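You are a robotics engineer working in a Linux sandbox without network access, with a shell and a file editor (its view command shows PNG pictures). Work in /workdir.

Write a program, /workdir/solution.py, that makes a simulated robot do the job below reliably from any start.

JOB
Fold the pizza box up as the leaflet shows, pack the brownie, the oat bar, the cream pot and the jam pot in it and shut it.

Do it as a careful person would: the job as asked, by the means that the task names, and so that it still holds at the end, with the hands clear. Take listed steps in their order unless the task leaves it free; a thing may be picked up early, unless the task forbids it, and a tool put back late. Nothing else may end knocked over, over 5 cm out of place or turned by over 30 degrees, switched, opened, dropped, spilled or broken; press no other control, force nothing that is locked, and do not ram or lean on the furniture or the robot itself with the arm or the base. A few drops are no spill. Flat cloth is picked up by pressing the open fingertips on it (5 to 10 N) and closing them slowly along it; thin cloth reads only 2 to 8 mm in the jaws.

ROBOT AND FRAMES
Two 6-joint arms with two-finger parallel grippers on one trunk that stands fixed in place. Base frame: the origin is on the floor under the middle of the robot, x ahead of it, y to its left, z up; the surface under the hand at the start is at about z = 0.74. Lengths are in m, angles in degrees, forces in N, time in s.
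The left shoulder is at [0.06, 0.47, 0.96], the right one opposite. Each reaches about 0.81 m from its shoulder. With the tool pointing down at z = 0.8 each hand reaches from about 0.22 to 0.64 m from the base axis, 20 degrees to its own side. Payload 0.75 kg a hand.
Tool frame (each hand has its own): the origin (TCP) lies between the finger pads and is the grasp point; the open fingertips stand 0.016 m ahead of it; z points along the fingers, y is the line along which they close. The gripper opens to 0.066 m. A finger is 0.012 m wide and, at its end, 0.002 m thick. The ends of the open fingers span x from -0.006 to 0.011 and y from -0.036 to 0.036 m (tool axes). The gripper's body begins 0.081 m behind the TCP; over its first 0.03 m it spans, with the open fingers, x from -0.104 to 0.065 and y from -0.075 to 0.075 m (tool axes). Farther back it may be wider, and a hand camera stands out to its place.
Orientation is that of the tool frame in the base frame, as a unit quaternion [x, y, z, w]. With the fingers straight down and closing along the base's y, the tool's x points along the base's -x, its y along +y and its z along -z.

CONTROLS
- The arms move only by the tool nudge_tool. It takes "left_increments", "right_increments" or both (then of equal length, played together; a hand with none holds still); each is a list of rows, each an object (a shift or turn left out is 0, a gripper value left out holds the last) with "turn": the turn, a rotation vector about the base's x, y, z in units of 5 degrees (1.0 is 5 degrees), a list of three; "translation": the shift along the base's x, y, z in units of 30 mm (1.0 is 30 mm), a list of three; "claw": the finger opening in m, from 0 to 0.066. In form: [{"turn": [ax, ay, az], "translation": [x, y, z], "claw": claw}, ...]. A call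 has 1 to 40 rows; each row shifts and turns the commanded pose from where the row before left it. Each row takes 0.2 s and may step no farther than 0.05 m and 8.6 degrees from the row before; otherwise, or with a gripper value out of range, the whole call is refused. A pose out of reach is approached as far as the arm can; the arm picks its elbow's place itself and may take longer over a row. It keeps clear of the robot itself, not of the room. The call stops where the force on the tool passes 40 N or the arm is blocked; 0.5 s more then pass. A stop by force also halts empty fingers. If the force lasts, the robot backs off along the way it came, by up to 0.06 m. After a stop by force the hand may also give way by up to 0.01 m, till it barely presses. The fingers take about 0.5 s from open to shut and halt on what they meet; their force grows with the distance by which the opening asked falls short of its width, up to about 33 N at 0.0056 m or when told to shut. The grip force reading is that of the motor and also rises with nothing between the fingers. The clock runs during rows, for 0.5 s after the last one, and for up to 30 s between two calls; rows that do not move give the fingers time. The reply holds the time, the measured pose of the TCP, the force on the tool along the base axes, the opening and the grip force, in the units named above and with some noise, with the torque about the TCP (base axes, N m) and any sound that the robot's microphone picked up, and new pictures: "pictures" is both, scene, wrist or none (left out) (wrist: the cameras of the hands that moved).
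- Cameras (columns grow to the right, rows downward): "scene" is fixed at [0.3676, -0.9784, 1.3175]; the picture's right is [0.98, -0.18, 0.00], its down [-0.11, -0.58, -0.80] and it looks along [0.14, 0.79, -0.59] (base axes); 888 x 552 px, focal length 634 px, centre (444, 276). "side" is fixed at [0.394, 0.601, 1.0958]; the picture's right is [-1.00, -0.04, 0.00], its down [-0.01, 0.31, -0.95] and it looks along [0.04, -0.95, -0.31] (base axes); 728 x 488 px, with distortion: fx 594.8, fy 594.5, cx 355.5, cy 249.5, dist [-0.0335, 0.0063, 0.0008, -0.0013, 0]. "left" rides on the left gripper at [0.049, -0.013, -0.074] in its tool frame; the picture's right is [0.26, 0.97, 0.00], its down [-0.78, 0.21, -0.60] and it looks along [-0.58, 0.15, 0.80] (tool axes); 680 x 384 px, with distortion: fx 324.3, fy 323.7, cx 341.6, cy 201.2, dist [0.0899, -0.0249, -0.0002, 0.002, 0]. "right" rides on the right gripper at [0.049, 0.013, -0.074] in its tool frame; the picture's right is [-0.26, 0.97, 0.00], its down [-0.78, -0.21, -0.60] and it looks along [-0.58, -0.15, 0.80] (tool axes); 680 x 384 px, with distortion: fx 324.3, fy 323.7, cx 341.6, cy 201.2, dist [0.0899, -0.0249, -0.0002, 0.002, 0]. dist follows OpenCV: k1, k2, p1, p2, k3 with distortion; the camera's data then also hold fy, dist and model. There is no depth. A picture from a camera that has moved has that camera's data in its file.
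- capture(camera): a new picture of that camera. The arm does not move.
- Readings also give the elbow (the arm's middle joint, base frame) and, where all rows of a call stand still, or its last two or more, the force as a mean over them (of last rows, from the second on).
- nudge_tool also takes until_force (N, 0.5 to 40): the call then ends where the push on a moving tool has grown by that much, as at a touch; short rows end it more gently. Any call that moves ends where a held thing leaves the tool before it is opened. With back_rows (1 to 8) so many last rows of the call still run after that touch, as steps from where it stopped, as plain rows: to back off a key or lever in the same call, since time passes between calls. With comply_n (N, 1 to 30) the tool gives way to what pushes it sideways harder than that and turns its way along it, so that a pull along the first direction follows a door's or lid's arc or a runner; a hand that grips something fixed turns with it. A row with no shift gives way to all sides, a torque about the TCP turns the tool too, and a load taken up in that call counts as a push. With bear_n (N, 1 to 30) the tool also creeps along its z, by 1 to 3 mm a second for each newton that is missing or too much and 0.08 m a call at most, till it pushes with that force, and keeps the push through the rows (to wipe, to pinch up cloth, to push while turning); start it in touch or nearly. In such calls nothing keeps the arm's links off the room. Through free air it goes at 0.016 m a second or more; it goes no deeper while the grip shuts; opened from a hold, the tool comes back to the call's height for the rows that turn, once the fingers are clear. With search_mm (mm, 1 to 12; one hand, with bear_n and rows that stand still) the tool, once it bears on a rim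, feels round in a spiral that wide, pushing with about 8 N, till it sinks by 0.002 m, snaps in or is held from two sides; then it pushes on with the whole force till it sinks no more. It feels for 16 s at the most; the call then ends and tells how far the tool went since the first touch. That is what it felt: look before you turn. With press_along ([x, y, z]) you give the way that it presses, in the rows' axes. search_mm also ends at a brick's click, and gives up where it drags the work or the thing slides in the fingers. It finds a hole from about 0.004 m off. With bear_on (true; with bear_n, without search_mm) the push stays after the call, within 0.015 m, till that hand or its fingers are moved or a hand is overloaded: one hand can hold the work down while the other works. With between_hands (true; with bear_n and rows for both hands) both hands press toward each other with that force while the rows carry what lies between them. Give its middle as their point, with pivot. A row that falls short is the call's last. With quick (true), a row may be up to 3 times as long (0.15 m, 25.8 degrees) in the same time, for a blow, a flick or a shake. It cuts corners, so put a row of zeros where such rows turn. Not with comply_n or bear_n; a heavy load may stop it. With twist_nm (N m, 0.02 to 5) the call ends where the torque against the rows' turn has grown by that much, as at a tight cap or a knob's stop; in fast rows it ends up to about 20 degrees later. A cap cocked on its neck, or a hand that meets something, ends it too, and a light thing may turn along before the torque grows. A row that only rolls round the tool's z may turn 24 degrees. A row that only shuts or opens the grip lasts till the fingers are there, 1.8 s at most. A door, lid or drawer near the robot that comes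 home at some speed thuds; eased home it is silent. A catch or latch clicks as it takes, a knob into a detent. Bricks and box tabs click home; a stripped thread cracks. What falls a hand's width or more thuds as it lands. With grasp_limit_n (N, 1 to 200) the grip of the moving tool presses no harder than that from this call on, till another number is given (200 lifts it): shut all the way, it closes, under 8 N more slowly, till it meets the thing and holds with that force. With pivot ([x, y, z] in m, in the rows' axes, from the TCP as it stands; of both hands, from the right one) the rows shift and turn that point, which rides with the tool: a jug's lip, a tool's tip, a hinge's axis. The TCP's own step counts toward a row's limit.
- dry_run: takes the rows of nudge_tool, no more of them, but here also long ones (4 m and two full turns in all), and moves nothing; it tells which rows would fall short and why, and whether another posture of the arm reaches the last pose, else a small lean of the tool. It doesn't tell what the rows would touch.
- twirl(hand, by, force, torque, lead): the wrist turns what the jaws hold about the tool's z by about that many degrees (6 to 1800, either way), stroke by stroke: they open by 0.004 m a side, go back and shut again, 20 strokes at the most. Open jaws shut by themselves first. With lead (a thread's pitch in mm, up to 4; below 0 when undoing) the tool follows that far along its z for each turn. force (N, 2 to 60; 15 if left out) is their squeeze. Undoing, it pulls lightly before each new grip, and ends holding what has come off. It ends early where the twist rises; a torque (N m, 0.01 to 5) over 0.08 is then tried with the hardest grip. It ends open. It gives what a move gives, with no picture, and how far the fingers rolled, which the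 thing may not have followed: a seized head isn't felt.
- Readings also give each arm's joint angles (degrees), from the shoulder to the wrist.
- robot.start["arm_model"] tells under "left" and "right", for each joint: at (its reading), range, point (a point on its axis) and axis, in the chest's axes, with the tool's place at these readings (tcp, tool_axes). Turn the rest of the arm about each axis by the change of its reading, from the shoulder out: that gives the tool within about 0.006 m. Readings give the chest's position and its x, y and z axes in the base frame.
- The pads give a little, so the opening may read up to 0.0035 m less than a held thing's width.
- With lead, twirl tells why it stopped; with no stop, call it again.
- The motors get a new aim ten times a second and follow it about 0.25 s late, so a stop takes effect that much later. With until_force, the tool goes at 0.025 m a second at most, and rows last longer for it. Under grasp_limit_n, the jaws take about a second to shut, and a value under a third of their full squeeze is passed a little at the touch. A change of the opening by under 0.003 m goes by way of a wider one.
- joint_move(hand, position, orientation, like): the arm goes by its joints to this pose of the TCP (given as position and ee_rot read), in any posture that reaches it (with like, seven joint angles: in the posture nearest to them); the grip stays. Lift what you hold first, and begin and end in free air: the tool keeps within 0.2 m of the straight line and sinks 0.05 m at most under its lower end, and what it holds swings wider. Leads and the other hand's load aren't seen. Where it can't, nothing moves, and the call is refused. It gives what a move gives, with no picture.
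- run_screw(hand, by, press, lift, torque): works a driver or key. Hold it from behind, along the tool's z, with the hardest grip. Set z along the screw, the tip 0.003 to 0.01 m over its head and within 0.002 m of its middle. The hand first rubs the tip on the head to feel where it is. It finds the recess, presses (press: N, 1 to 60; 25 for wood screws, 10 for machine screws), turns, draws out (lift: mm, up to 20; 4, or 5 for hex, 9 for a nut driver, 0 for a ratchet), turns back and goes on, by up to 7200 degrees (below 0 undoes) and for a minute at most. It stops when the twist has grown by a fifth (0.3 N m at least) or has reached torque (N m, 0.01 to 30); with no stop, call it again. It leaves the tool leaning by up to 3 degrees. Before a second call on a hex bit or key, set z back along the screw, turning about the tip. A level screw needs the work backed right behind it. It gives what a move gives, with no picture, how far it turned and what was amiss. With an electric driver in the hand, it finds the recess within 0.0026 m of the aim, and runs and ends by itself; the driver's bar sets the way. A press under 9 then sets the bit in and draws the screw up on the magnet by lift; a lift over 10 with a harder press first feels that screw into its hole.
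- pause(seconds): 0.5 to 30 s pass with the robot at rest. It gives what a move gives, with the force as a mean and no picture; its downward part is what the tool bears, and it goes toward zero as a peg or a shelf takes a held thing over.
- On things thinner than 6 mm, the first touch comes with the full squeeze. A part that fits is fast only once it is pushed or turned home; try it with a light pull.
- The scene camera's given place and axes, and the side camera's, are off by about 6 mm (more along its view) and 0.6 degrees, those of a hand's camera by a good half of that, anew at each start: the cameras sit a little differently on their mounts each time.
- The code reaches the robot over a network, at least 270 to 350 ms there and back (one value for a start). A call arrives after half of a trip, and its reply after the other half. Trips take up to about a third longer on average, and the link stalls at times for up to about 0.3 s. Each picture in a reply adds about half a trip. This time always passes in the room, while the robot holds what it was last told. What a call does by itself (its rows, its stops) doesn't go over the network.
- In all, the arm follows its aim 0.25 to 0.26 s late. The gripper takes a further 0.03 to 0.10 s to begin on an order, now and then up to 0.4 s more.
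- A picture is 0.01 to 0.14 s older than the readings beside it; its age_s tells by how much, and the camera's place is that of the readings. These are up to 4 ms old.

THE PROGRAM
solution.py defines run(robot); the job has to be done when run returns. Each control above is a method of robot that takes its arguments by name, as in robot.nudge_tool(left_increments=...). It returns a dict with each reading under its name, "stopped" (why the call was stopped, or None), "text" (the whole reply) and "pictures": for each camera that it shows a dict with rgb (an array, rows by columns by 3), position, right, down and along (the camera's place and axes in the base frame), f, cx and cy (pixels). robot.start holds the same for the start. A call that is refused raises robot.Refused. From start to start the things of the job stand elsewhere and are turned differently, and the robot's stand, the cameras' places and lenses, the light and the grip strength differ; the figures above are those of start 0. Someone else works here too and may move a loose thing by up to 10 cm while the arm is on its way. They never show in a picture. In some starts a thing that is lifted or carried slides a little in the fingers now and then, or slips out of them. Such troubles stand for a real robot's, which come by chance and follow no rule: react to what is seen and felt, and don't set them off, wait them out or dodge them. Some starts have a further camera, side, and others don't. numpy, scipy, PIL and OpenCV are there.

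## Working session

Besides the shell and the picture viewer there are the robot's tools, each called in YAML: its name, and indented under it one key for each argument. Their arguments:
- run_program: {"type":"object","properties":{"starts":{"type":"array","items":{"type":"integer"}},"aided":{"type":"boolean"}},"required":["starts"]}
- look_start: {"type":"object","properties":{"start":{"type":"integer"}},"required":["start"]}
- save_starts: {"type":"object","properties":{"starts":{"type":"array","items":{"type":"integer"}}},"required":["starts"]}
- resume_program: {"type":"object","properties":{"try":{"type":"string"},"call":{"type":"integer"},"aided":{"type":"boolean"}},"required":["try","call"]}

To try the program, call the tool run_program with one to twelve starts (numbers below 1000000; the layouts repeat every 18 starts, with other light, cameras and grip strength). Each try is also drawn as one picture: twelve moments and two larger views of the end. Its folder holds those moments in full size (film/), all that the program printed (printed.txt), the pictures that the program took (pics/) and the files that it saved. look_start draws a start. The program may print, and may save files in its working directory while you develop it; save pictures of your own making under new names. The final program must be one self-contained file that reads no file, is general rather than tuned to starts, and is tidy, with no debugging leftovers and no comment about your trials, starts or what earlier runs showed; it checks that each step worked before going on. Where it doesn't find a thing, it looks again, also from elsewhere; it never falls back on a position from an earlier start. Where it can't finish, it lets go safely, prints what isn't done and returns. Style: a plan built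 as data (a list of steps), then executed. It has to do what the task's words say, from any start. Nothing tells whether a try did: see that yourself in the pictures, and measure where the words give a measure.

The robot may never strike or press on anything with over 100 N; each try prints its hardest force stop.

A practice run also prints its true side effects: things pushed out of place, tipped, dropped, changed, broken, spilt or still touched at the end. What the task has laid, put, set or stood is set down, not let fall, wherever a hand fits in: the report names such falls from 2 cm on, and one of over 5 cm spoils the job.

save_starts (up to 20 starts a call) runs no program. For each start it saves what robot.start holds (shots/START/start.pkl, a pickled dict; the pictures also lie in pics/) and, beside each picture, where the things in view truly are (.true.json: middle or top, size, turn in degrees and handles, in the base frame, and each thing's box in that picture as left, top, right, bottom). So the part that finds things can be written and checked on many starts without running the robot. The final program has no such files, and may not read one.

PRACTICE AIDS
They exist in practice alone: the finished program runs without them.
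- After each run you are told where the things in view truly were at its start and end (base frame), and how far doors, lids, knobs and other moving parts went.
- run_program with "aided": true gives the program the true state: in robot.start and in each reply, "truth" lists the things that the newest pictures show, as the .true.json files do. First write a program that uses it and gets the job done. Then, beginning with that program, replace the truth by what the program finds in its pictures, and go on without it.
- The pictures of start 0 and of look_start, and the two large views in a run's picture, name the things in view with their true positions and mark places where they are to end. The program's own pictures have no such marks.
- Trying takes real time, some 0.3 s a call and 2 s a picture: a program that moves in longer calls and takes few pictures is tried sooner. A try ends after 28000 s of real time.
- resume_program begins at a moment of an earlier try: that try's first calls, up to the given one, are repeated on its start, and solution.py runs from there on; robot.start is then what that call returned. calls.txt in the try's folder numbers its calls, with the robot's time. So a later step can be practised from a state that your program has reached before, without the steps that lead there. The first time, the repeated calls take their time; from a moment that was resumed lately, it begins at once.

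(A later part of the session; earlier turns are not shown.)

run_program:
  starts: [0,1,2,3,4,6,9,14]
  aided: true

```text
start 0: the program ran to its end; ended at 911 s after 464 calls; force stops 1, the hardest at 40 N; side effects: none; picture: runs/079_start0/film.png
truly, at the start (base frame, m): pizza box middle [0.462, -0.25, 0.741], turned 169.0 degrees; brownie middle [0.557, 0.09, 0.757], turned -98.0 degrees; pizza box inside top [0.462, -0.252, 0.743], turned 169.0 degrees; oat bar middle [0.535, 0.0, 0.755], turned -15.0 degrees; cream pot middle [0.449, 0.113, 0.755], turned -102.0 degrees; jam pot middle [0.431, 0.025, 0.755], turned -102.0 degrees; pizza box right side middle [0.356, -0.23, 0.741], turned to 0.0 degrees (shut 90.0, open 0.0); pizza box right front ear middle [0.378, -0.116, 0.741], turned to -0.0 degrees (shut 90.0, open 0.0); pizza box front wall middle [0.484, -0.139, 0.741], turned to -0.0 degrees (shut 90.0, open 0.0); pizza box wall top middle [0.488, -0.114, 0.741], turned to 0.0 degrees (shut 90.0, open 0.0); pizza box right back ear middle [0.335, -0.34, 0.741], turned to 0.0 degrees (shut 90.0, open 0.0); pizza box back wall middle [0.441, -0.361, 0.741], turned to -0.0 degrees (shut 90.0, open 0.0); pizza box inner wall middle [0.493, -0.09, 0.741], turned to 0.0 degrees (shut 90.0, open 0.0); snack tray middle [0.494, 0.057, 0.742], turned -102.0 degrees; pizza box left side middle [0.569, -0.27, 0.741], turned to 0.0 degrees (shut 90.0, open 0.0); pizza box left front ear middle [0.59, -0.157, 0.741], turned to -0.0 degrees (shut 90.0, open 0.0)
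truly, at the end (base frame, m): pizza box middle [0.44, -0.282, 0.742], turned 169.0 degrees; brownie middle [0.557, 0.09, 0.757], turned -98.0 degrees; pizza box inside top [0.44, -0.284, 0.743], turned 169.0 degrees; oat bar middle [0.535, 0.0, 0.755], turned -15.0 degrees; cream pot middle [0.449, 0.113, 0.755], turned -102.0 degrees; jam pot middle [0.431, 0.025, 0.755], turned -102.0 degrees; pizza box inner wall middle [0.462, -0.173, 0.804], turned to 11.7 degrees (shut 90.0, open 0.0); pizza box wall top middle [0.463, -0.168, 0.78], turned to 38.8 degrees (shut 90.0, open 0.0); pizza box front wall middle [0.461, -0.18, 0.759], turned to 53.7 degrees (shut 90.0, open 0.0); pizza box left front ear middle [0.521, -0.204, 0.767], turned to 80.8 degrees (shut 90.0, open 0.0); pizza box right front ear middle [0.397, -0.18, 0.766], turned to 83.3 degrees (shut 90.0, open 0.0); pizza box left side middle [0.528, -0.3, 0.763], turned to 81.0 degrees (shut 90.0, open 0.0); pizza box right side middle [0.353, -0.265, 0.763], turned to 83.8 degrees (shut 90.0, open 0.0); pizza box left back ear middle [0.487, -0.383, 0.766], turned to 87.5 degrees (shut 90.0, open 0.0); pizza box right back ear middle [0.359, -0.358, 0.765], turned to 85.7 degrees (shut 90.0, open 0.0); pizza box back wall middle [0.418, -0.393, 0.742], turned to -0.0 degrees (shut 90.0, open 0.0)
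truly, parts that move: pizza box right side turns from 90 (shut) to 0 (open) degrees: 0 at the start, 0 to 145.5 on the way, 83.8 at the end; pizza box right front ear turns from 90 (shut) to 0 (open) degrees: -0 at the start, -26.4 to 142.7 on the way, 83.3 at the end; pizza box front wall turns from 90 (shut) to 0 (open) degrees: -0 at the start, -0.2 to 97.2 on the way, 53.7 at the end; pizza box wall top turns from 90 (shut) to 0 (open) degrees: 0 at the start, 0 to 114.2 on the way, 38.8 at the end; pizza box right back ear turns from 90 (shut) to 0 (open) degrees: 0 at the start, -26.4 to 146.4 on the way, 85.7 at the end; pizza box back wall turns from 90 (shut) to 0 (open) degrees: -0 at the start, -0.4 to 1 on the way, -0 at the end; pizza box inner wall turns from 90 (shut) to 0 (open) degrees: 0 at the start, -1.1 to 28.8 on the way, 11.7 at the end; pizza box left side turns from 90 (shut) to 0 (open) degrees: 0 at the start, 0 to 143 on the way, 81 at the end
TROUBLE 464 roll_ the tabs have not clicked home
END FW=52 IW=1 LBE=88 LFE=83 LS=85 RBE=86 RFE=85 RS=87 WT=58 box=[ 439. -277.  741.] 169.0 tilt=0

start 1: the program ran to its end; ended at 824 s after 420 calls; force stops 1, the hardest at 42 N; side effects: none; picture: runs/079_start1/film.png
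truly, at the start (base frame, m): pizza box middle [0.468, -0.283, 0.741], turned 177.0 degrees; brownie middle [0.588, 0.092, 0.757], turned -138.0 degrees; pizza box inside top [0.468, -0.284, 0.743], turned 177.0 degrees; oat bar middle [0.512, 0.037, 0.755], turned -55.0 degrees; cream pot middle [0.52, 0.179, 0.755], turned -142.0 degrees; jam pot middle [0.449, 0.123, 0.755], turned -142.0 degrees; pizza box right front ear middle [0.366, -0.162, 0.741], turned to -0.0 degrees (shut 90.0, open 0.0); snack tray middle [0.518, 0.107, 0.742], turned -142.0 degrees; pizza box right side middle [0.36, -0.277, 0.741], turned to 0.0 degrees (shut 90.0, open 0.0); blue tea towel middle [0.4, 0.394, 0.767], its own corners [[0.459, 0.474, 0.75], [0.409, 0.427, 0.745], [0.318, 0.312, 0.746], [0.435, 0.405, 0.773]], 19% lying open; pizza box wall top middle [0.475, -0.145, 0.741], turned to 0.0 degrees (shut 90.0, open 0.0); pizza box front wall middle [0.474, -0.17, 0.741], turned to -0.0 degrees (shut 90.0, open 0.0); pizza box inner wall middle [0.477, -0.12, 0.741], turned to 0.0 degrees (shut 90.0, open 0.0); green napkin middle [0.535, 0.416, 0.76], its own corners [[0.551, 0.476, 0.745], [0.578, 0.393, 0.745], [0.515, 0.309, 0.751], [0.437, 0.45, 0.768]], 31% lying open; pizza box right back ear middle [0.354, -0.389, 0.741], turned to 0.0 degrees (shut 90.0, open 0.0); pizza box left front ear middle [0.582, -0.173, 0.741], turned to -0.0 degrees (shut 90.0, open 0.0)
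truly, at the end (base frame, m): pizza box middle [0.391, -0.293, 0.741], turned 169.0 degrees; brownie middle [0.588, 0.092, 0.757], turned -138.0 degrees; pizza box inside top [0.391, -0.295, 0.743], turned 169.0 degrees; oat bar middle [0.512, 0.037, 0.755], turned -55.0 degrees; cream pot middle [0.52, 0.179, 0.755], turned -142.0 degrees; jam pot middle [0.449, 0.123, 0.755], turned -142.0 degrees; pizza box inner wall middle [0.419, -0.155, 0.776], turned to 6.5 degrees (shut 90.0, open 0.0); pizza box wall top middle [0.418, -0.161, 0.752], turned to 61.0 degrees (shut 90.0, open 0.0); pizza box front wall middle [0.413, -0.182, 0.745], turned to 10.2 degrees (shut 90.0, open 0.0); pizza box left front ear middle [0.47, -0.213, 0.765], turned to 76.9 degrees (shut 90.0, open 0.0); pizza box right front ear middle [0.349, -0.189, 0.765], turned to 78.8 degrees (shut 90.0, open 0.0); pizza box left side middle [0.478, -0.31, 0.763], turned to 85.5 degrees (shut 90.0, open 0.0); pizza box right side middle [0.305, -0.276, 0.763], turned to 86.3 degrees (shut 90.0, open 0.0); pizza box left back ear middle [0.437, -0.393, 0.765], turned to 87.5 degrees (shut 90.0, open 0.0); pizza box right back ear middle [0.311, -0.369, 0.764], turned to 85.8 degrees (shut 90.0, open 0.0); pizza box back wall middle [0.369, -0.404, 0.741], turned to -0.0 degrees (shut 90.0, open 0.0)
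truly, parts that move: pizza box right front ear turns from 90 (shut) to 0 (open) degrees: -0 at the start, -24.3 to 137.1 on the way, 78.8 at the end; pizza box right side turns from 90 (shut) to 0 (open) degrees: 0 at the start, 0 to 144.8 on the way, 86.3 at the end; pizza box wall top turns from 90 (shut) to 0 (open) degrees: 0 at the start, -0.1 to 109.8 on the way, 61 at the end; pizza box front wall turns from 90 (shut) to 0 (open) degrees: -0 at the start, -0.3 to 41.9 on the way, 10.2 at the end; pizza box inner wall turns from 90 (shut) to 0 (open) degrees: 0 at the start, 0 to 17.1 on the way, 6.5 at the end; pizza box right back ear turns from 90 (shut) to 0 (open) degrees: 0 at the start, -24.3 to 146 on the way, 85.8 at the end; pizza box left front ear turns from 90 (shut) to 0 (open) degrees: -0 at the start, -20 to 131.9 on the way, 76.9 at the end; pizza box right lid wing turns from 90 (shut) to 0 (open) degrees: 0 at the start, 0 to 0.6 on the way, 0.5 at the end
TROUBLE 420 roll_ the tabs have not clicked home
END FW=10 IW=6 LBE=88 LFE=77 LW=1 LS=86 RBE=86 RFE=79 RS=86 WT=61 box=[ 393. -293.  741.] 169.0 tilt=0

start 2: the program ran to its end; ended at 267 s after 144 calls; force stops 1, the hardest at 40 N; side effects: none; picture: runs/079_start2/film.png
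truly, at the start (base frame, m): pizza box middle [0.492, -0.311, 0.741], turned 145.0 degrees; brownie middle [0.452, 0.082, 0.757], turned 147.0 degrees; pizza box inside top [0.491, -0.313, 0.743], turned 145.0 degrees; oat bar middle [0.38, 0.141, 0.755], turned -130.0 degrees; cream pot middle [0.519, 0.17, 0.755], turned 143.0 degrees; jam pot middle [0.447, 0.224, 0.755], turned 143.0 degrees; pizza box right side middle [0.403, -0.249, 0.741], turned to 0.0 degrees (shut 90.0, open 0.0); pizza box right front ear middle [0.47, -0.155, 0.741], turned to -0.0 degrees (shut 90.0, open 0.0); pizza box right back ear middle [0.339, -0.342, 0.741], turned to 0.0 degrees (shut 90.0, open 0.0); pizza box front wall middle [0.557, -0.219, 0.741], turned to -0.0 degrees (shut 90.0, open 0.0); snack tray middle [0.45, 0.153, 0.742], turned 143.0 degrees; pizza box wall top middle [0.571, -0.198, 0.741], turned to -0.0 degrees (shut 90.0, open 0.0); pizza box back wall middle [0.427, -0.404, 0.741], turned to -0.0 degrees (shut 90.0, open 0.0); pizza box inner wall middle [0.585, -0.178, 0.741], turned to 0.0 degrees (shut 90.0, open 0.0); pizza box right lid wing middle [0.282, -0.438, 0.741], turned to 0.0 degrees (shut 90.0, open 0.0); pizza box left side middle [0.58, -0.374, 0.741], turned to 0.0 degrees (shut 90.0, open 0.0)
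truly, at the end (base frame, m): pizza box middle [0.476, -0.312, 0.741], turned 146.0 degrees; brownie middle [0.452, 0.082, 0.757], turned 147.0 degrees; pizza box inside top [0.475, -0.313, 0.743], turned 146.0 degrees; oat bar middle [0.38, 0.141, 0.755], turned -130.0 degrees; cream pot middle [0.519, 0.17, 0.755], turned 143.0 degrees; jam pot middle [0.447, 0.224, 0.755], turned 143.0 degrees; pizza box right side middle [0.386, -0.252, 0.742], turned to 1.1 degrees (shut 90.0, open 0.0); pizza box right front ear middle [0.45, -0.156, 0.742], turned to 0.1 degrees (shut 90.0, open 0.0); pizza box right back ear middle [0.324, -0.346, 0.742], turned to 0.2 degrees (shut 90.0, open 0.0); pizza box front wall middle [0.538, -0.217, 0.742], turned to 0.1 degrees (shut 90.0, open 0.0); pizza box back wall middle [0.413, -0.406, 0.742], turned to 0.0 degrees (shut 90.0, open 0.0); pizza box wall top middle [0.552, -0.197, 0.742], turned to -0.0 degrees (shut 90.0, open 0.0); pizza box inner wall middle [0.566, -0.176, 0.742], turned to -0.0 degrees (shut 90.0, open 0.0); pizza box left side middle [0.566, -0.372, 0.742], turned to 0.0 degrees (shut 90.0, open 0.0); pizza box left front ear middle [0.63, -0.275, 0.742], turned to 0.0 degrees (shut 90.0, open 0.0); pizza box right lid wing middle [0.27, -0.444, 0.742], turned to 0.1 degrees (shut 90.0, open 0.0)
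truly, parts that move: pizza box right side turns from 90 (shut) to 0 (open) degrees: 0 at the start, 0 to 13.6 on the way, 1.1 at the end; pizza box right front ear turns from 90 (shut) to 0 (open) degrees: -0 at the start, -0 to 0.1 on the way, 0.1 at the end; pizza box right back ear turns from 90 (shut) to 0 (open) degrees: 0 at the start, 0 to 0.2 on the way, 0.2 at the end; pizza box front wall turns from 90 (shut) to 0 (open) degrees: -0 at the start, -0 to 0.2 on the way, 0.1 at the end; pizza box wall top turns from 90 (shut) to 0 (open) degrees: -0 at the start, -0 to -0 on the way, -0 at the end; pizza box back wall turns from 90 (shut) to 0 (open) degrees: -0 at the start, -0 to 0.1 on the way, 0 at the end; pizza box inner wall turns from 90 (shut) to 0 (open) degrees: 0 at the start, 0 to 0 on the way, -0 at the end; pizza box right lid wing turns from 90 (shut) to 0 (open) degrees: 0 at the start, 0 to 0.1 on the way, 0.1 at the end
TROUBLE 144 fold RS the right side does not stay up
END RS=1 box=[ 476. -312.  741.] 146.0 tilt=0

start 3: the program ran to its end; ended at 871 s after 441 calls; force stops 2, the hardest at 40 N; side effects: none; picture: runs/079_start3/film.png
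truly, at the start (base frame, m): pizza box middle [0.446, -0.155, 0.741], turned -164.0 degrees; brownie middle [0.643, 0.189, 0.757], turned -143.0 degrees; pizza box inside top [0.447, -0.156, 0.743], turned -164.0 degrees; oat bar middle [0.564, 0.14, 0.755], turned -60.0 degrees; cream pot middle [0.582, 0.281, 0.755], turned -147.0 degrees; jam pot middle [0.507, 0.231, 0.755], turned -147.0 degrees; pizza box right side middle [0.342, -0.185, 0.741], turned to 0.0 degrees (shut 90.0, open 0.0); pizza box front wall middle [0.415, -0.046, 0.741], turned to -0.0 degrees (shut 90.0, open 0.0); pizza box right front ear middle [0.31, -0.074, 0.741], turned to -0.0 degrees (shut 90.0, open 0.0); pizza box wall top middle [0.408, -0.022, 0.741], turned to 0.0 degrees (shut 90.0, open 0.0); pizza box back wall middle [0.478, -0.264, 0.741], turned to -0.0 degrees (shut 90.0, open 0.0); pizza box right back ear middle [0.374, -0.293, 0.741], turned to 0.0 degrees (shut 90.0, open 0.0); pizza box inner wall middle [0.401, 0.001, 0.741], turned to 0.0 degrees (shut 90.0, open 0.0); pizza box left side middle [0.55, -0.125, 0.741], turned to 0.0 degrees (shut 90.0, open 0.0); pizza box left front ear middle [0.518, -0.014, 0.741], turned to -0.0 degrees (shut 90.0, open 0.0); pizza box left back ear middle [0.581, -0.233, 0.741], turned to 0.0 degrees (shut 90.0, open 0.0)
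truly, at the end (base frame, m): pizza box middle [0.402, -0.29, 0.741], turned 171.0 degrees; brownie middle [0.643, 0.189, 0.757], turned -143.0 degrees; pizza box inside top [0.402, -0.292, 0.743], turned 171.0 degrees; oat bar middle [0.564, 0.14, 0.755], turned -60.0 degrees; cream pot middle [0.582, 0.281, 0.755], turned -147.0 degrees; jam pot middle [0.507, 0.231, 0.755], turned -147.0 degrees; pizza box inner wall middle [0.419, -0.178, 0.803], turned to 11.2 degrees (shut 90.0, open 0.0); pizza box wall top middle [0.42, -0.173, 0.779], turned to 38.7 degrees (shut 90.0, open 0.0); pizza box front wall middle [0.418, -0.186, 0.759], turned to 52.5 degrees (shut 90.0, open 0.0); pizza box left front ear middle [0.48, -0.207, 0.768], turned to 79.1 degrees (shut 90.0, open 0.0); pizza box right front ear middle [0.353, -0.189, 0.767], turned to 80.5 degrees (shut 90.0, open 0.0); pizza box left side middle [0.492, -0.303, 0.763], turned to 79.2 degrees (shut 90.0, open 0.0); pizza box right side middle [0.314, -0.277, 0.763], turned to 81.1 degrees (shut 90.0, open 0.0); pizza box left back ear middle [0.455, -0.388, 0.767], turned to 88.3 degrees (shut 90.0, open 0.0); pizza box right back ear middle [0.324, -0.369, 0.766], turned to 85.6 degrees (shut 90.0, open 0.0); pizza box back wall middle [0.386, -0.402, 0.741], turned to -0.0 degrees (shut 90.0, open 0.0)
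truly, parts that move: pizza box right side turns from 90 (shut) to 0 (open) degrees: 0 at the start, 0 to 145.7 on the way, 81.1 at the end; pizza box front wall turns from 90 (shut) to 0 (open) degrees: -0 at the start, -0.2 to 94.8 on the way, 52.5 at the end; pizza box right front ear turns from 90 (shut) to 0 (open) degrees: -0 at the start, -26.6 to 134.7 on the way, 80.5 at the end; pizza box wall top turns from 90 (shut) to 0 (open) degrees: 0 at the start, 0 to 112.5 on the way, 38.7 at the end; pizza box back wall turns from 90 (shut) to 0 (open) degrees: -0 at the start, -0.5 to 1.2 on the way, -0 at the end; pizza box right back ear turns from 90 (shut) to 0 (open) degrees: 0 at the start, -26.5 to 145.8 on the way, 85.6 at the end; pizza box inner wall turns from 90 (shut) to 0 (open) degrees: 0 at the start, -1.1 to 29.7 on the way, 11.2 at the end; pizza box left side turns from 90 (shut) to 0 (open) degrees: 0 at the start, 0 to 142.8 on the way, 79.2 at the end
TROUBLE 441 roll_ the tabs have not clicked home
END FW=51 IW=1 LBE=89 LFE=83 LS=85 RBE=86 RFE=84 RS=86 WT=60 box=[ 400. -284.  742.] 172.0 tilt=0

start 4: the program ran to its end; ended at 866 s after 434 calls; force stops 3, the hardest at 44 N; side effects: none; picture: runs/079_start4/film.png
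truly, at the start (base frame, m): pizza box middle [0.397, -0.193, 0.741], turned -155.0 degrees; brownie middle [0.51, 0.228, 0.757], turned -92.0 degrees; pizza box inside top [0.397, -0.194, 0.743], turned -155.0 degrees; oat bar middle [0.497, 0.136, 0.755], turned -9.0 degrees; cream pot middle [0.401, 0.241, 0.755], turned -96.0 degrees; jam pot middle [0.391, 0.151, 0.755], turned -96.0 degrees; snack tray middle [0.45, 0.19, 0.742], turned -96.0 degrees; pizza box right front ear middle [0.25, -0.133, 0.741], turned to -0.0 degrees (shut 90.0, open 0.0); pizza box inner wall middle [0.329, -0.045, 0.741], turned to 0.0 degrees (shut 90.0, open 0.0); pizza box wall top middle [0.339, -0.067, 0.741], turned to -0.0 degrees (shut 90.0, open 0.0); pizza box front wall middle [0.35, -0.09, 0.741], turned to -0.0 degrees (shut 90.0, open 0.0); pizza box right side middle [0.298, -0.238, 0.741], turned to 0.0 degrees (shut 90.0, open 0.0); pizza box left front ear middle [0.447, -0.043, 0.741], turned to -0.0 degrees (shut 90.0, open 0.0); blue tea towel middle [0.35, 0.444, 0.767], its own corners [[0.409, 0.524, 0.75], [0.359, 0.477, 0.745], [0.268, 0.362, 0.746], [0.385, 0.455, 0.773]], 19% lying open; pizza box left side middle [0.495, -0.148, 0.741], turned to 0.0 degrees (shut 90.0, open 0.0); green napkin middle [0.485, 0.466, 0.76], its own corners [[0.501, 0.526, 0.745], [0.528, 0.443, 0.745], [0.465, 0.359, 0.751], [0.387, 0.5, 0.768]], 31% lying open
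truly, at the end (base frame, m): pizza box middle [0.401, -0.286, 0.742], turned 170.0 degrees; brownie middle [0.51, 0.228, 0.757], turned -92.0 degrees; pizza box inside top [0.4, -0.288, 0.743], turned 170.0 degrees; oat bar middle [0.497, 0.136, 0.755], turned -9.0 degrees; cream pot middle [0.401, 0.241, 0.755], turned -96.0 degrees; jam pot middle [0.391, 0.151, 0.755], turned -96.0 degrees; pizza box wall top middle [0.416, -0.199, 0.785], turned to 78.9 degrees (shut 90.0, open 0.0); pizza box inner wall middle [0.415, -0.203, 0.765], turned to 99.9 degrees (shut 90.0, open 0.0); pizza box front wall middle [0.416, -0.196, 0.763], turned to 89.4 degrees (shut 90.0, open 0.0); pizza box left front ear middle [0.474, -0.209, 0.763], turned to 89.5 degrees (shut 90.0, open 0.0); pizza box left side middle [0.486, -0.301, 0.763], turned to 89.6 degrees (shut 90.0, open 0.0); pizza box right side middle [0.315, -0.271, 0.763], turned to 89.6 degrees (shut 90.0, open 0.0); pizza box left back ear middle [0.447, -0.385, 0.763], turned to 87.2 degrees (shut 90.0, open 0.0); pizza box right back ear middle [0.324, -0.364, 0.763], turned to 86.0 degrees (shut 90.0, open 0.0); pizza box back wall middle [0.381, -0.398, 0.742], turned to -0.2 degrees (shut 90.0, open 0.0); snack tray middle [0.45, 0.19, 0.742], turned -96.0 degrees
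truly, parts that move: pizza box right front ear turns from 90 (shut) to 0 (open) degrees: -0 at the start, -29.1 to 138.7 on the way, 89.5 at the end; pizza box inner wall turns from 90 (shut) to 0 (open) degrees: 0 at the start, 0 to 108.9 on the way, 99.9 at the end; pizza box wall top turns from 90 (shut) to 0 (open) degrees: -0 at the start, -0.1 to 98.7 on the way, 78.9 at the end; pizza box front wall turns from 90 (shut) to 0 (open) degrees: -0 at the start, -0.2 to 91.8 on the way, 89.4 at the end; pizza box right side turns from 90 (shut) to 0 (open) degrees: 0 at the start, 0 to 146.9 on the way, 89.6 at the end; pizza box left front ear turns from 90 (shut) to 0 (open) degrees: -0 at the start, -27.9 to 130.9 on the way, 89.5 at the end; pizza box left side turns from 90 (shut) to 0 (open) degrees: 0 at the start, 0 to 146.5 on the way, 89.6 at the end; pizza box right lid wing turns from 90 (shut) to 0 (open) degrees: 0 at the start, 0 to 0.2 on the way, 0.2 at the end
TROUBLE 434 roll_ the tabs have not clicked home
END FW=49 IW=12 LBE=88 LFE=84 LS=87 RBE=86 RFE=85 RS=88 WT=53 box=[ 402. -286.  741.] 170.0 tilt=0

start 6: the program ran to its end; ended at 750 s after 389 calls; force stops 1, the hardest at 48 N; side effects: none; picture: runs/079_start6/film.png
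truly, at the start (base frame, m): pizza box middle [0.422, -0.286, 0.741], turned 169.0 degrees; brownie middle [0.453, 0.117, 0.757], turned 1.0 degrees; pizza box inside top [0.421, -0.288, 0.743], turned 169.0 degrees; oat bar middle [0.546, 0.11, 0.755], turned 84.0 degrees; cream pot middle [0.448, 0.007, 0.755], turned -3.0 degrees; jam pot middle [0.537, 0.003, 0.755], turned -3.0 degrees; pizza box front wall middle [0.444, -0.175, 0.741], turned to -0.0 degrees (shut 90.0, open 0.0); pizza box wall top middle [0.449, -0.151, 0.741], turned to 0.0 degrees (shut 90.0, open 0.0); pizza box right front ear middle [0.338, -0.152, 0.741], turned to -0.0 degrees (shut 90.0, open 0.0); pizza box right side middle [0.316, -0.265, 0.741], turned to 0.0 degrees (shut 90.0, open 0.0); pizza box inner wall middle [0.454, -0.127, 0.741], turned to 0.0 degrees (shut 90.0, open 0.0); pizza box left front ear middle [0.55, -0.195, 0.741], turned to -0.0 degrees (shut 90.0, open 0.0); pizza box left side middle [0.528, -0.308, 0.741], turned to 0.0 degrees (shut 90.0, open 0.0); pizza box back wall middle [0.399, -0.397, 0.741], turned to -0.0 degrees (shut 90.0, open 0.0); pizza box right back ear middle [0.294, -0.376, 0.741], turned to 0.0 degrees (shut 90.0, open 0.0); snack tray middle [0.495, 0.06, 0.742], turned -3.0 degrees
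truly, at the end (base frame, m): pizza box middle [0.369, -0.298, 0.741], turned 173.0 degrees; brownie middle [0.453, 0.117, 0.757], turned 1.0 degrees; pizza box inside top [0.369, -0.299, 0.743], turned 173.0 degrees; oat bar middle [0.546, 0.11, 0.755], turned 84.0 degrees; cream pot middle [0.448, 0.007, 0.755], turned -3.0 degrees; jam pot middle [0.537, 0.003, 0.755], turned -3.0 degrees; pizza box inner wall middle [0.387, -0.156, 0.775], turned to 5.9 degrees (shut 90.0, open 0.0); pizza box wall top middle [0.386, -0.163, 0.752], turned to 56.9 degrees (shut 90.0, open 0.0); pizza box left front ear middle [0.442, -0.212, 0.765], turned to 75.9 degrees (shut 90.0, open 0.0); pizza box front wall middle [0.384, -0.186, 0.745], turned to 9.4 degrees (shut 90.0, open 0.0); pizza box right front ear middle [0.32, -0.197, 0.764], turned to 79.7 degrees (shut 90.0, open 0.0); pizza box left side middle [0.456, -0.309, 0.763], turned to 86.0 degrees (shut 90.0, open 0.0); pizza box right side middle [0.282, -0.286, 0.763], turned to 86.7 degrees (shut 90.0, open 0.0); pizza box left back ear middle [0.42, -0.395, 0.765], turned to 85.9 degrees (shut 90.0, open 0.0); pizza box right back ear middle [0.294, -0.378, 0.764], turned to 86.8 degrees (shut 90.0, open 0.0); pizza box back wall middle [0.354, -0.41, 0.741], turned to -0.0 degrees (shut 90.0, open 0.0)
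truly, parts that move: pizza box front wall turns from 90 (shut) to 0 (open) degrees: -0 at the start, -0.2 to 45.3 on the way, 9.4 at the end; pizza box wall top turns from 90 (shut) to 0 (open) degrees: 0 at the start, 0 to 106.1 on the way, 56.9 at the end; pizza box right front ear turns from 90 (shut) to 0 (open) degrees: -0 at the start, -25.6 to 137 on the way, 79.7 at the end; pizza box right side turns from 90 (shut) to 0 (open) degrees: 0 at the start, 0 to 145.2 on the way, 86.7 at the end; pizza box inner wall turns from 90 (shut) to 0 (open) degrees: 0 at the start, 0 to 17.2 on the way, 5.9 at the end; pizza box left front ear turns from 90 (shut) to 0 (open) degrees: -0 at the start, -22.7 to 130.4 on the way, 75.9 at the end; pizza box left side turns from 90 (shut) to 0 (open) degrees: 0 at the start, 0 to 144.2 on the way, 86 at the end; pizza box back wall turns from 90 (shut) to 0 (open) degrees: -0 at the start, -0.7 to 0.5 on the way, -0 at the end
TROUBLE 389 roll_ the tabs have not clicked home
END FW=9 IW=6 LBE=86 LFE=76 LW=1 LS=86 RBE=87 RFE=80 RS=87 WT=57 box=[ 370. -296.  741.] 173.0 tilt=0

start 9: the program ran to its end; ended at 980 s after 490 calls; force stops 3, the hardest at 45 N; side effects: none; picture: runs/079_start9/film.png
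truly, at the start (base frame, m): pizza box middle [0.337, -0.196, 0.741], turned -149.0 degrees; brownie middle [0.372, 0.185, 0.757], turned -2.0 degrees; pizza box inside top [0.338, -0.197, 0.743], turned -149.0 degrees; oat bar middle [0.465, 0.173, 0.755], turned 81.0 degrees; cream pot middle [0.362, 0.076, 0.755], turned -6.0 degrees; jam pot middle [0.451, 0.067, 0.755], turned -6.0 degrees; snack tray middle [0.412, 0.126, 0.742], turned -6.0 degrees; pizza box front wall middle [0.278, -0.099, 0.741], turned to -0.0 degrees (shut 90.0, open 0.0); pizza box wall top middle [0.265, -0.078, 0.741], turned to 0.0 degrees (shut 90.0, open 0.0); pizza box inner wall middle [0.252, -0.057, 0.741], turned to 0.0 degrees (shut 90.0, open 0.0); pizza box right front ear middle [0.185, -0.154, 0.741], turned to -0.0 degrees (shut 90.0, open 0.0); pizza box left front ear middle [0.369, -0.041, 0.741], turned to -0.0 degrees (shut 90.0, open 0.0); pizza box right side middle [0.245, -0.252, 0.741], turned to 0.0 degrees (shut 90.0, open 0.0); pizza box left side middle [0.429, -0.14, 0.741], turned to 0.0 degrees (shut 90.0, open 0.0); blue tea towel middle [0.3, 0.444, 0.767], its own corners [[0.359, 0.524, 0.75], [0.309, 0.477, 0.745], [0.218, 0.362, 0.746], [0.335, 0.455, 0.773]], 19% lying open; green napkin middle [0.435, 0.466, 0.76], its own corners [[0.451, 0.526, 0.745], [0.478, 0.443, 0.745], [0.415, 0.359, 0.751], [0.337, 0.5, 0.768]], 31% lying open
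truly, at the end (base frame, m): pizza box middle [0.405, -0.294, 0.741], turned 167.0 degrees; brownie middle [0.376, 0.196, 0.757], turned -3.0 degrees; pizza box inside top [0.405, -0.295, 0.743], turned 167.0 degrees; oat bar middle [0.468, 0.182, 0.755], turned 80.0 degrees; cream pot middle [0.363, 0.086, 0.755], turned -7.0 degrees; jam pot middle [0.453, 0.076, 0.755], turned -7.0 degrees; pizza box inner wall middle [0.431, -0.182, 0.801], turned to 15.9 degrees (shut 90.0, open 0.0); pizza box wall top middle [0.432, -0.177, 0.777], turned to 39.5 degrees (shut 90.0, open 0.0); pizza box front wall middle [0.429, -0.191, 0.758], turned to 48.8 degrees (shut 90.0, open 0.0); pizza box right front ear middle [0.365, -0.19, 0.766], turned to 81.8 degrees (shut 90.0, open 0.0); pizza box left front ear middle [0.488, -0.217, 0.767], turned to 79.3 degrees (shut 90.0, open 0.0); pizza box right side middle [0.319, -0.274, 0.763], turned to 84.1 degrees (shut 90.0, open 0.0); pizza box left side middle [0.493, -0.314, 0.763], turned to 81.1 degrees (shut 90.0, open 0.0); pizza box right back ear middle [0.322, -0.367, 0.765], turned to 85.9 degrees (shut 90.0, open 0.0); pizza box left back ear middle [0.449, -0.395, 0.766], turned to 87.9 degrees (shut 90.0, open 0.0); pizza box back wall middle [0.38, -0.404, 0.741], turned to -0.0 degrees (shut 90.0, open 0.0)
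truly, parts that move: pizza box front wall turns from 90 (shut) to 0 (open) degrees: -0 at the start, -0.3 to 89.6 on the way, 48.8 at the end; pizza box wall top turns from 90 (shut) to 0 (open) degrees: 0 at the start, 0 to 112.8 on the way, 39.5 at the end; pizza box inner wall turns from 90 (shut) to 0 (open) degrees: 0 at the start, -0.6 to 30.4 on the way, 15.9 at the end; pizza box right front ear turns from 90 (shut) to 0 (open) degrees: -0 at the start, -29.1 to 138.7 on the way, 81.8 at the end; pizza box left front ear turns from 90 (shut) to 0 (open) degrees: -0 at the start, -23.6 to 130.4 on the way, 79.3 at the end; pizza box right side turns from 90 (shut) to 0 (open) degrees: 0 at the start, 0 to 146.9 on the way, 84.1 at the end; pizza box left side turns from 90 (shut) to 0 (open) degrees: 0 at the start, 0 to 144.5 on the way, 81.1 at the end; pizza box right lid wing turns from 90 (shut) to 0 (open) degrees: 0 at the start, 0 to 0.4 on the way, 0.4 at the end
TROUBLE 490 roll_ the tabs have not clicked home
END FW=47 IW=1 LBE=88 LFE=83 LW=1 LS=86 RBE=86 RFE=84 RS=87 WT=62 box=[ 402. -283.  741.] 168.0 tilt=0

start 14: the program ran to its end; ended at 420 s after 227 calls; force stops 2, the hardest at 40 N; side effects: none; picture: runs/079_start14/film.png
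truly, at the start (base frame, m): pizza box middle [0.362, -0.245, 0.741], turned -159.0 degrees; brownie middle [0.461, 0.231, 0.757], turned -67.0 degrees; pizza box inside top [0.363, -0.247, 0.743], turned -159.0 degrees; oat bar middle [0.489, 0.142, 0.755], turned 16.0 degrees; cream pot middle [0.357, 0.195, 0.755], turned -71.0 degrees; jam pot middle [0.387, 0.11, 0.755], turned -71.0 degrees; pizza box front wall middle [0.321, -0.14, 0.741], turned to -0.0 degrees (shut 90.0, open 0.0); pizza box left side middle [0.463, -0.206, 0.741], turned to 0.0 degrees (shut 90.0, open 0.0); pizza box wall top middle [0.312, -0.116, 0.741], turned to 0.0 degrees (shut 90.0, open 0.0); pizza box left front ear middle [0.42, -0.098, 0.741], turned to -0.0 degrees (shut 90.0, open 0.0); pizza box inner wall middle [0.303, -0.094, 0.741], turned to 0.0 degrees (shut 90.0, open 0.0); pizza box right side middle [0.261, -0.285, 0.741], turned to 0.0 degrees (shut 90.0, open 0.0); pizza box right front ear middle [0.219, -0.177, 0.741], turned to -0.0 degrees (shut 90.0, open 0.0); pizza box back wall middle [0.404, -0.351, 0.741], turned to -0.0 degrees (shut 90.0, open 0.0); pizza box left back ear middle [0.504, -0.31, 0.741], turned to 0.0 degrees (shut 90.0, open 0.0); pizza box right back ear middle [0.303, -0.389, 0.741], turned to 0.0 degrees (shut 90.0, open 0.0)
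truly, at the end (base frame, m): pizza box middle [0.376, -0.297, 0.742], turned 174.0 degrees; brownie middle [0.461, 0.231, 0.757], turned -67.0 degrees; pizza box inside top [0.376, -0.298, 0.743], turned 174.0 degrees; oat bar middle [0.489, 0.142, 0.755], turned 16.0 degrees; cream pot middle [0.357, 0.195, 0.755], turned -71.0 degrees; jam pot middle [0.387, 0.11, 0.755], turned -71.0 degrees; pizza box right side middle [0.289, -0.287, 0.763], turned to 85.8 degrees (shut 90.0, open 0.0); pizza box right front ear middle [0.325, -0.198, 0.765], turned to 80.5 degrees (shut 90.0, open 0.0); pizza box right back ear middle [0.273, -0.398, 0.763], turned to -10.1 degrees (shut 90.0, open 0.0); pizza box back wall middle [0.364, -0.409, 0.741], turned to -0.0 degrees (shut 90.0, open 0.0); pizza box front wall middle [0.388, -0.184, 0.742], turned to 0.2 degrees (shut 90.0, open 0.0); pizza box left side middle [0.464, -0.306, 0.763], turned to 84.7 degrees (shut 90.0, open 0.0); pizza box wall top middle [0.391, -0.159, 0.742], turned to 0.0 degrees (shut 90.0, open 0.0); pizza box inner wall middle [0.393, -0.135, 0.742], turned to -0.0 degrees (shut 90.0, open 0.0); pizza box left back ear middle [0.456, -0.418, 0.762], turned to -7.8 degrees (shut 90.0, open 0.0); pizza box left front ear middle [0.48, -0.192, 0.763], turned to -7.7 degrees (shut 90.0, open 0.0)
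truly, parts that move: pizza box front wall turns from 90 (shut) to 0 (open) degrees: -0 at the start, -0 to 0.4 on the way, 0.2 at the end; pizza box left side turns from 90 (shut) to 0 (open) degrees: 0 at the start, 0 to 143.5 on the way, 84.7 at the end; pizza box wall top turns from 90 (shut) to 0 (open) degrees: 0 at the start, 0 to 0 on the way, 0 at the end; pizza box left front ear turns from 90 (shut) to 0 (open) degrees: -0 at the start, -20.7 to 0.2 on the way, -7.7 at the end; pizza box inner wall turns from 90 (shut) to 0 (open) degrees: 0 at the start, 0 to 0 on the way, -0 at the end; pizza box right side turns from 90 (shut) to 0 (open) degrees: 0 at the start, 0 to 145.7 on the way, 85.8 at the end; pizza box right front ear turns from 90 (shut) to 0 (open) degrees: -0 at the start, -27 to 137.5 on the way, 80.5 at the end; pizza box back wall turns from 90 (shut) to 0 (open) degrees: -0 at the start, -0.1 to 0.2 on the way, -0 at the end
TROUBLE 227 fold_ RFE the box does not slide along
END LBE=-8 LFE=-8 LS=85 RBE=-10 RFE=80 RS=86 box=[ 376. -297.  742.] 174.0 tilt=0
```

```bash
cd /workdir/runs; cat 079_start0/dev.log | cut -c1-190 | grep -v MARK; echo; for s in 3 4 9; do echo == $s; grep -v MARK 079_start$s/dev.log | cut -c1-200 | tail -12; done
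```

```text
edge 332
44 fold RS r in[-15.1   4.4] out[29.  43.8] F=[-4. -2.  8.] slid=1 q4=22,88 w=59.2 g=0 stopped in row 5 (right hand): the force on the tool passed its limit at 40 N (t  
  see 47 fold RS  RS=32/32 RFE=1/0 RBE=-1/0 box=[ 463. -249.  170.] e=[ 0.3 -0.1] t=86
  see 61 fold RS  RS=77/77 RFE=-1/-1 RBE=-1/-1 box=[ 464. -250.  170.] e=[ 0.2 -0.5] t=121
  see 75 fold RS  RS=86/86 RFE=-10/-10 RBE=-10/-10 box=[ 468. -250.  170.] e=[ 0.2 -1.2] t=153
  see 84 set_s  RS=85/86 box=[ 439. -277.  170.] e=[-0.5 -1.3] t=169
102 fold LS r in[-21.1   4. ] out[12.2 32.3] F=[-1.  0.  4.] slid=0 q4=-89,27 w=43.7 g=0 stopped in row 7 (right hand): the held thing left the tool; the commanded pose   
103 fold LS r in[-20.9   4.3] out[12.4 32.6] F=[-1. -1.  3.] slid=0 q4=-89,27 w=43.7 g=0 stopped in row 1 (right hand): the held thing left the tool; the commanded pose   
  see 106 fold LS  LS=26/26 LFE=0/0 LBE=-0/1 box=[ 422. -278.  170.] e=[-0.1 -1.4] t=204
116 fold LS r in[-25.9   5. ] out[-15.4  14.5] F=[ 2. -0.  2.] slid=-0 q4=-100,31 w=14.1 g=2 stopped in row 1 (right hand): the held thing left the tool; the commanded pose   
  see 119 fold LS  LS=80/81 LFE=-1/-1 LBE=-2/-1 box=[ 403. -278.  170.] e=[-0.1 -1.6] t=235
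  see 130 fold LS  RS=85/85 box=[ 439. -275.  170.] e=[-0.1 -1.6] t=254
  see 147 fold LS  LS=84/85 LFE=-3/-5 LBE=-5/-5 box=[ 434. -275.  170.] e=[ 0.6 -1.3] t=291
  see 161 fold_ RFE  RS=86/87 RFE=45/45 box=[ 432. -276.  170.] e=[-0.3 -0.9] t=315
  see 175 fold_ RFE  RS=84/84 RFE=82/82 box=[ 428. -276.  171.] e=[-0.9 -1.2] t=345
  see 189 fold_ LFE  LS=84/85 LFE=44/44 box=[ 425. -279.  169.] e=[0.1 0.2] t=371
  see 204 fold_ LFE  LS=76/77 LFE=77/77 box=[ 423. -282.  170.] e=[-1.  -0.4] t=405
  see 219 fold_ RBE  RS=87/87 RBE=39/39 box=[ 423. -279.  170.] e=[-0.9 -0.9] t=433
  see 233 fold_ RBE  RS=84/85 RBE=74/74 box=[ 421. -277.  170.] e=[-1.  -1.6] t=463
  see 247 fold_ RBE  RS=83/84 RBE=88/87 box=[ 417. -276.  171.] e=[-0.3 -1.6] t=494
  see 261 fold_ LBE  LS=85/85 LBE=36/35 box=[ 405. -267.  175.] e=[-0.6 -1.2] t=519
  see 273 fold_ LBE  RS=83/84 box=[ 437. -277.  169.] e=[-0.3 -0.1] t=539
  see 287 fold_ LBE  LS=79/79 LBE=77/77 box=[ 436. -280.  168.] e=[-1.8 -0.4] t=571
  see 301 fold_ LBE  LS=78/79 LBE=90/88 box=[ 436. -283.  168.] e=[-0.6 -0.5] t=608
  see 323 fold WT  WT=20/20 box=[ 435. -285.  168.] e=[0.2 0.1] t=649
334 fold WT r in[-21.5   4. ] out[-5.4 18.6] F=[-2.  1.  5.] slid=-0 q4=78,35 w=21.8 g=0 stopped in row 1 (right hand): the held thing left the tool; the commanded pose   
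  see 337 fold WT  WT=60/64 IW=7/1 box=[ 431. -303.  168.] e=[-0.4 -0.2] t=683
  see 340 fold FW  WT=60/64 IW=7/1 box=[ 430. -303.  168.] e=[-0.5 -0.1] t=690
  see 349 fold FW  WT=60/64 IW=7/1 RS=83/84 box=[ 438. -276.  169.] e=[-0.2 -0.6] t=704
  see 352 fold FW  WT=60/64 IW=6/1 box=[ 437. -275.  169.] e=[-1.1 -0.1] t=710
  see 366 fold FW  FW=20/20 WT=60/65 IW=6/2 RS=84/84 LS=78/79 box=[ 433. -293.  169.] e=[-0.1 -0.7] t=734
  see 381 fold FW  FW=43/43 IW=6/1 RS=82/82 LS=79/80 box=[ 428. -305.  169.] e=[-1.1 -0.4] t=763
  see 384 fold FW  IW=6/1 box=[ 428. -305.  169.] e=[-0.6 -0.1] t=769
  see 394 fold FW  IW=6/1 RS=82/82 box=[ 437. -275.  170.] e=[-0.6 -0. ] t=785
  see 397 fold FW  IW=6/1 box=[ 437. -275.  170.] e=[-0.9  0.1] t=791
  see 410 fold FW  FW=50/54 IW=6/1 RS=78/78 LS=73/73 box=[ 435. -279.  170.] e=[-0.9 -2.3] t=813
  see 413 strai RS  FW=50/54 IW=6/1 box=[ 435. -278.  170.] e=[-1. -1.] t=819
  see 420 strai RS  IW=6/1 RS=87/87 box=[ 438. -277.  169.] e=[-0.9 -0.4] t=832
  see 423 strai LS  IW=6/1 box=[ 438. -278.  169.] e=[-0.7 -0.7] t=837
  see 430 strai LS  IW=6/1 LS=84/85 LFE=76/83 box=[ 439. -277.  169.] e=[-0.  -0.2] t=850
  see 433 roll_  IW=6/1 LFE=76/83 box=[ 439. -277.  169.] e=[-0.3 -0.2] t=857
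452 roll_ r in[-13.2   6. ] out[1.2 4.9] F=[ 3. -3.  1.] slid=0 q4=-5,59 w=14.4 g=1 stopped in row 3 (right hand): the held thing left the tool; the commanded pose   
453 roll_ r in[-11.7   7.5] out[-0.7  6.8] F=[ 0. -1.  0.] slid=0 q4=-5,58 w=11.1 g=2 stopped in row 3 (right hand): the held thing left the tool; the commanded pose   
456 roll_ r in[-8.1  9.8] out[-1.8  9.7] F=[ 4. -2.  0.] slid=0 q4=-2,55 w=6.3 g=2 stopped in row 3 (right hand): the held thing left the tool; the commanded pose   
461 roll_ r in[-13.5   3.8] out[-7.6  4.4] F=[-6.  5.  1.] slid=0 q4=4,47 w=5.9 g=2 stopped in row 4 (right hand): the held thing left the tool; the commanded pose   
TROUBLE 464 roll_ the tabs have not clicked home
END FW=52 IW=1 LBE=88 LFE=83 LS=85 RBE=86 RFE=85 RS=87 WT=58 box=[ 439. -277.  741.] 169.0 tilt=0

== 3
  see 390 strai RS  IW=7/1 box=[ 397. -293.  171.] e=[-0.2 -7.1] t=777
  see 397 strai RS  IW=7/1 RS=86/86 RFE=78/84 box=[ 398. -291.  171.] e=[-0.1 -7.7] t=790
  see 400 strai LS  IW=7/1 RFE=78/84 box=[ 398. -290.  171.] e=[ 0.1 -7.4] t=795
  see 407 strai LS  IW=7/1 RFE=78/84 LS=84/85 LFE=78/83 box=[ 400. -291.  171.] e=[-0.  -7.3] t=808
  see 410 roll_  IW=7/1 RFE=78/84 LFE=78/83 box=[ 400. -292.  171.] e=[ 0.  -8.3] t=815
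427 roll_ r in[-16.4  11.3] out[ 1.9 10. ] F=[-0.  1. -0.] slid=8 q4=-1,51 w=18.4 g=0 stopped in row 3 (right hand): the held thing left the tool; the commanded pose   
428 roll_ r in[-14.5   9.7] out[0.7 8.6] F=[-0.  1.  0.] slid=8 q4=-1,51 w=15.2 g=1 stopped in row 4 (right hand): the held thing left the tool; the commanded pose   
430 roll_ r in[-13.9   6.1] out[0.4 5.1] F=[ 5. -4.  1.] slid=8 q4=-1,51 w=14.4 g=1 stopped in row 2 (right hand): the held thing left the tool; the commanded pose   
433 roll_ r in[-12.    9.9] out[-4.8  9.9] F=[-0.  1.  0.] slid=8 q4=3,47 w=7.2 g=2 stopped in row 3 (right hand): the held thing left the tool; the commanded pose   
438 roll_ r in[-12.7   5.9] out[-6.7  6.3] F=[-6.  6.  1.] slid=8 q4=7,42 w=6.0 g=2 stopped in row 3 (right hand): the held thing left the tool; the commanded pose   
TROUBLE 441 roll_ the tabs have not clicked home
END FW=51 IW=1 LBE=89 LFE=83 LS=85 RBE=86 RFE=84 RS=86 WT=60 box=[ 400. -284.  742.] 172.0 tilt=0
== 4
  see 354 fold FW  WT=62/57 IW=7/13 box=[ 401. -274.  170.] e=[-3.2  3. ] t=716
  see 368 fold FW  FW=24/24 WT=62/58 IW=7/13 RS=82/84 LS=79/79 box=[ 398. -284.  170.] e=[-2.9  2.5] t=741
  see 382 fold FW  FW=48/50 WT=62/53 IW=7/12 RS=81/82 LS=81/80 box=[ 396. -286.  170.] e=[-2.7  2.9] t=768
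  see 385 strai RS  WT=62/53 IW=7/12 box=[ 396. -286.  170.] e=[-2.7  2.9] t=774
  see 392 strai RS  WT=62/53 IW=7/12 RS=87/88 box=[ 398. -284.  170.] e=[-2.5  1.9] t=787
  see 395 strai LS  WT=62/53 IW=7/12 box=[ 399. -284.  170.] e=[-2.1  2.2] t=792
  see 402 strai LS  WT=62/53 IW=7/12 LS=86/87 LFE=77/84 box=[ 400. -283.  170.] e=[-2.5  3. ] t=805
  see 405 roll_  WT=62/53 IW=7/12 LFE=77/84 box=[ 399. -283.  170.] e=[-2.7  2.6] t=812
420 roll_ r in[-24.3   4.8] out[0.1 4. ] F=[ 3. -2. -0.] slid=-2 q4=-3,48 w=24.4 g=2 stopped in row 3 (right hand): the held thing left the tool; the commanded pose   
424 roll_ r in[-17.2   7.6] out[7.6 6. ] F=[-3.  3.  0.] slid=-2 q4=-5,52 w=24.9 g=0 stopped in row 3 (right hand): the held thing left the tool; the commanded pose   
TROUBLE 434 roll_ the tabs have not clicked home
END FW=49 IW=12 LBE=88 LFE=84 LS=87 RBE=86 RFE=85 RS=88 WT=53 box=[ 402. -286.  741.] 170.0 tilt=0
== 9
  see 379 fold WT  WT=32/38 IW=7/1 box=[ 381. -292.  173.] e=[1.6 2.4] t=764
  see 392 fold WT  WT=61/65 IW=6/1 box=[ 379. -293.  173.] e=[1.4 2.9] t=796
  see 395 fold FW  IW=6/1 box=[ 379. -293.  173.] e=[0.8 3.3] t=801
  see 409 fold FW  FW=24/24 RS=82/84 LS=80/79 box=[ 377. -302.  172.] e=[0.4 3.1] t=826
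  see 420 fold FW  RS=82/83 box=[ 400. -276.  169.] e=[1.8 2.9] t=847
  see 438 fold FW  FW=47/49 RS=81/83 LS=82/80 box=[ 397. -285.  170.] e=[1.8 1.3] t=880
  see 448 strai RS  RS=86/88 box=[ 402. -281.  169.] e=[1.9 2.8] t=900
  see 458 strai LS  LS=87/86 LFE=76/83 box=[ 405. -279.  168.] e=[2.7 3.9] t=918
  see 461 roll_  LFE=76/83 box=[ 404. -280.  168.] e=[2.  2.7] t=925
487 roll_ r in[-5.4 23.9] out[-1.9 24. ] F=[-4.  3.  2.] slid=-3 q4=-1,50 w=3.5 g=9 stopped in row 2 (right hand): the force on the tool passed its limit at 45 N (t  
TROUBLE 490 roll_ the tabs have not clicked home
END FW=47 IW=1 LBE=88 LFE=83 LW=1 LS=86 RBE=86 RFE=84 RS=87 WT=62 box=[ 402. -283.  741.] 168.0 tilt=0
```

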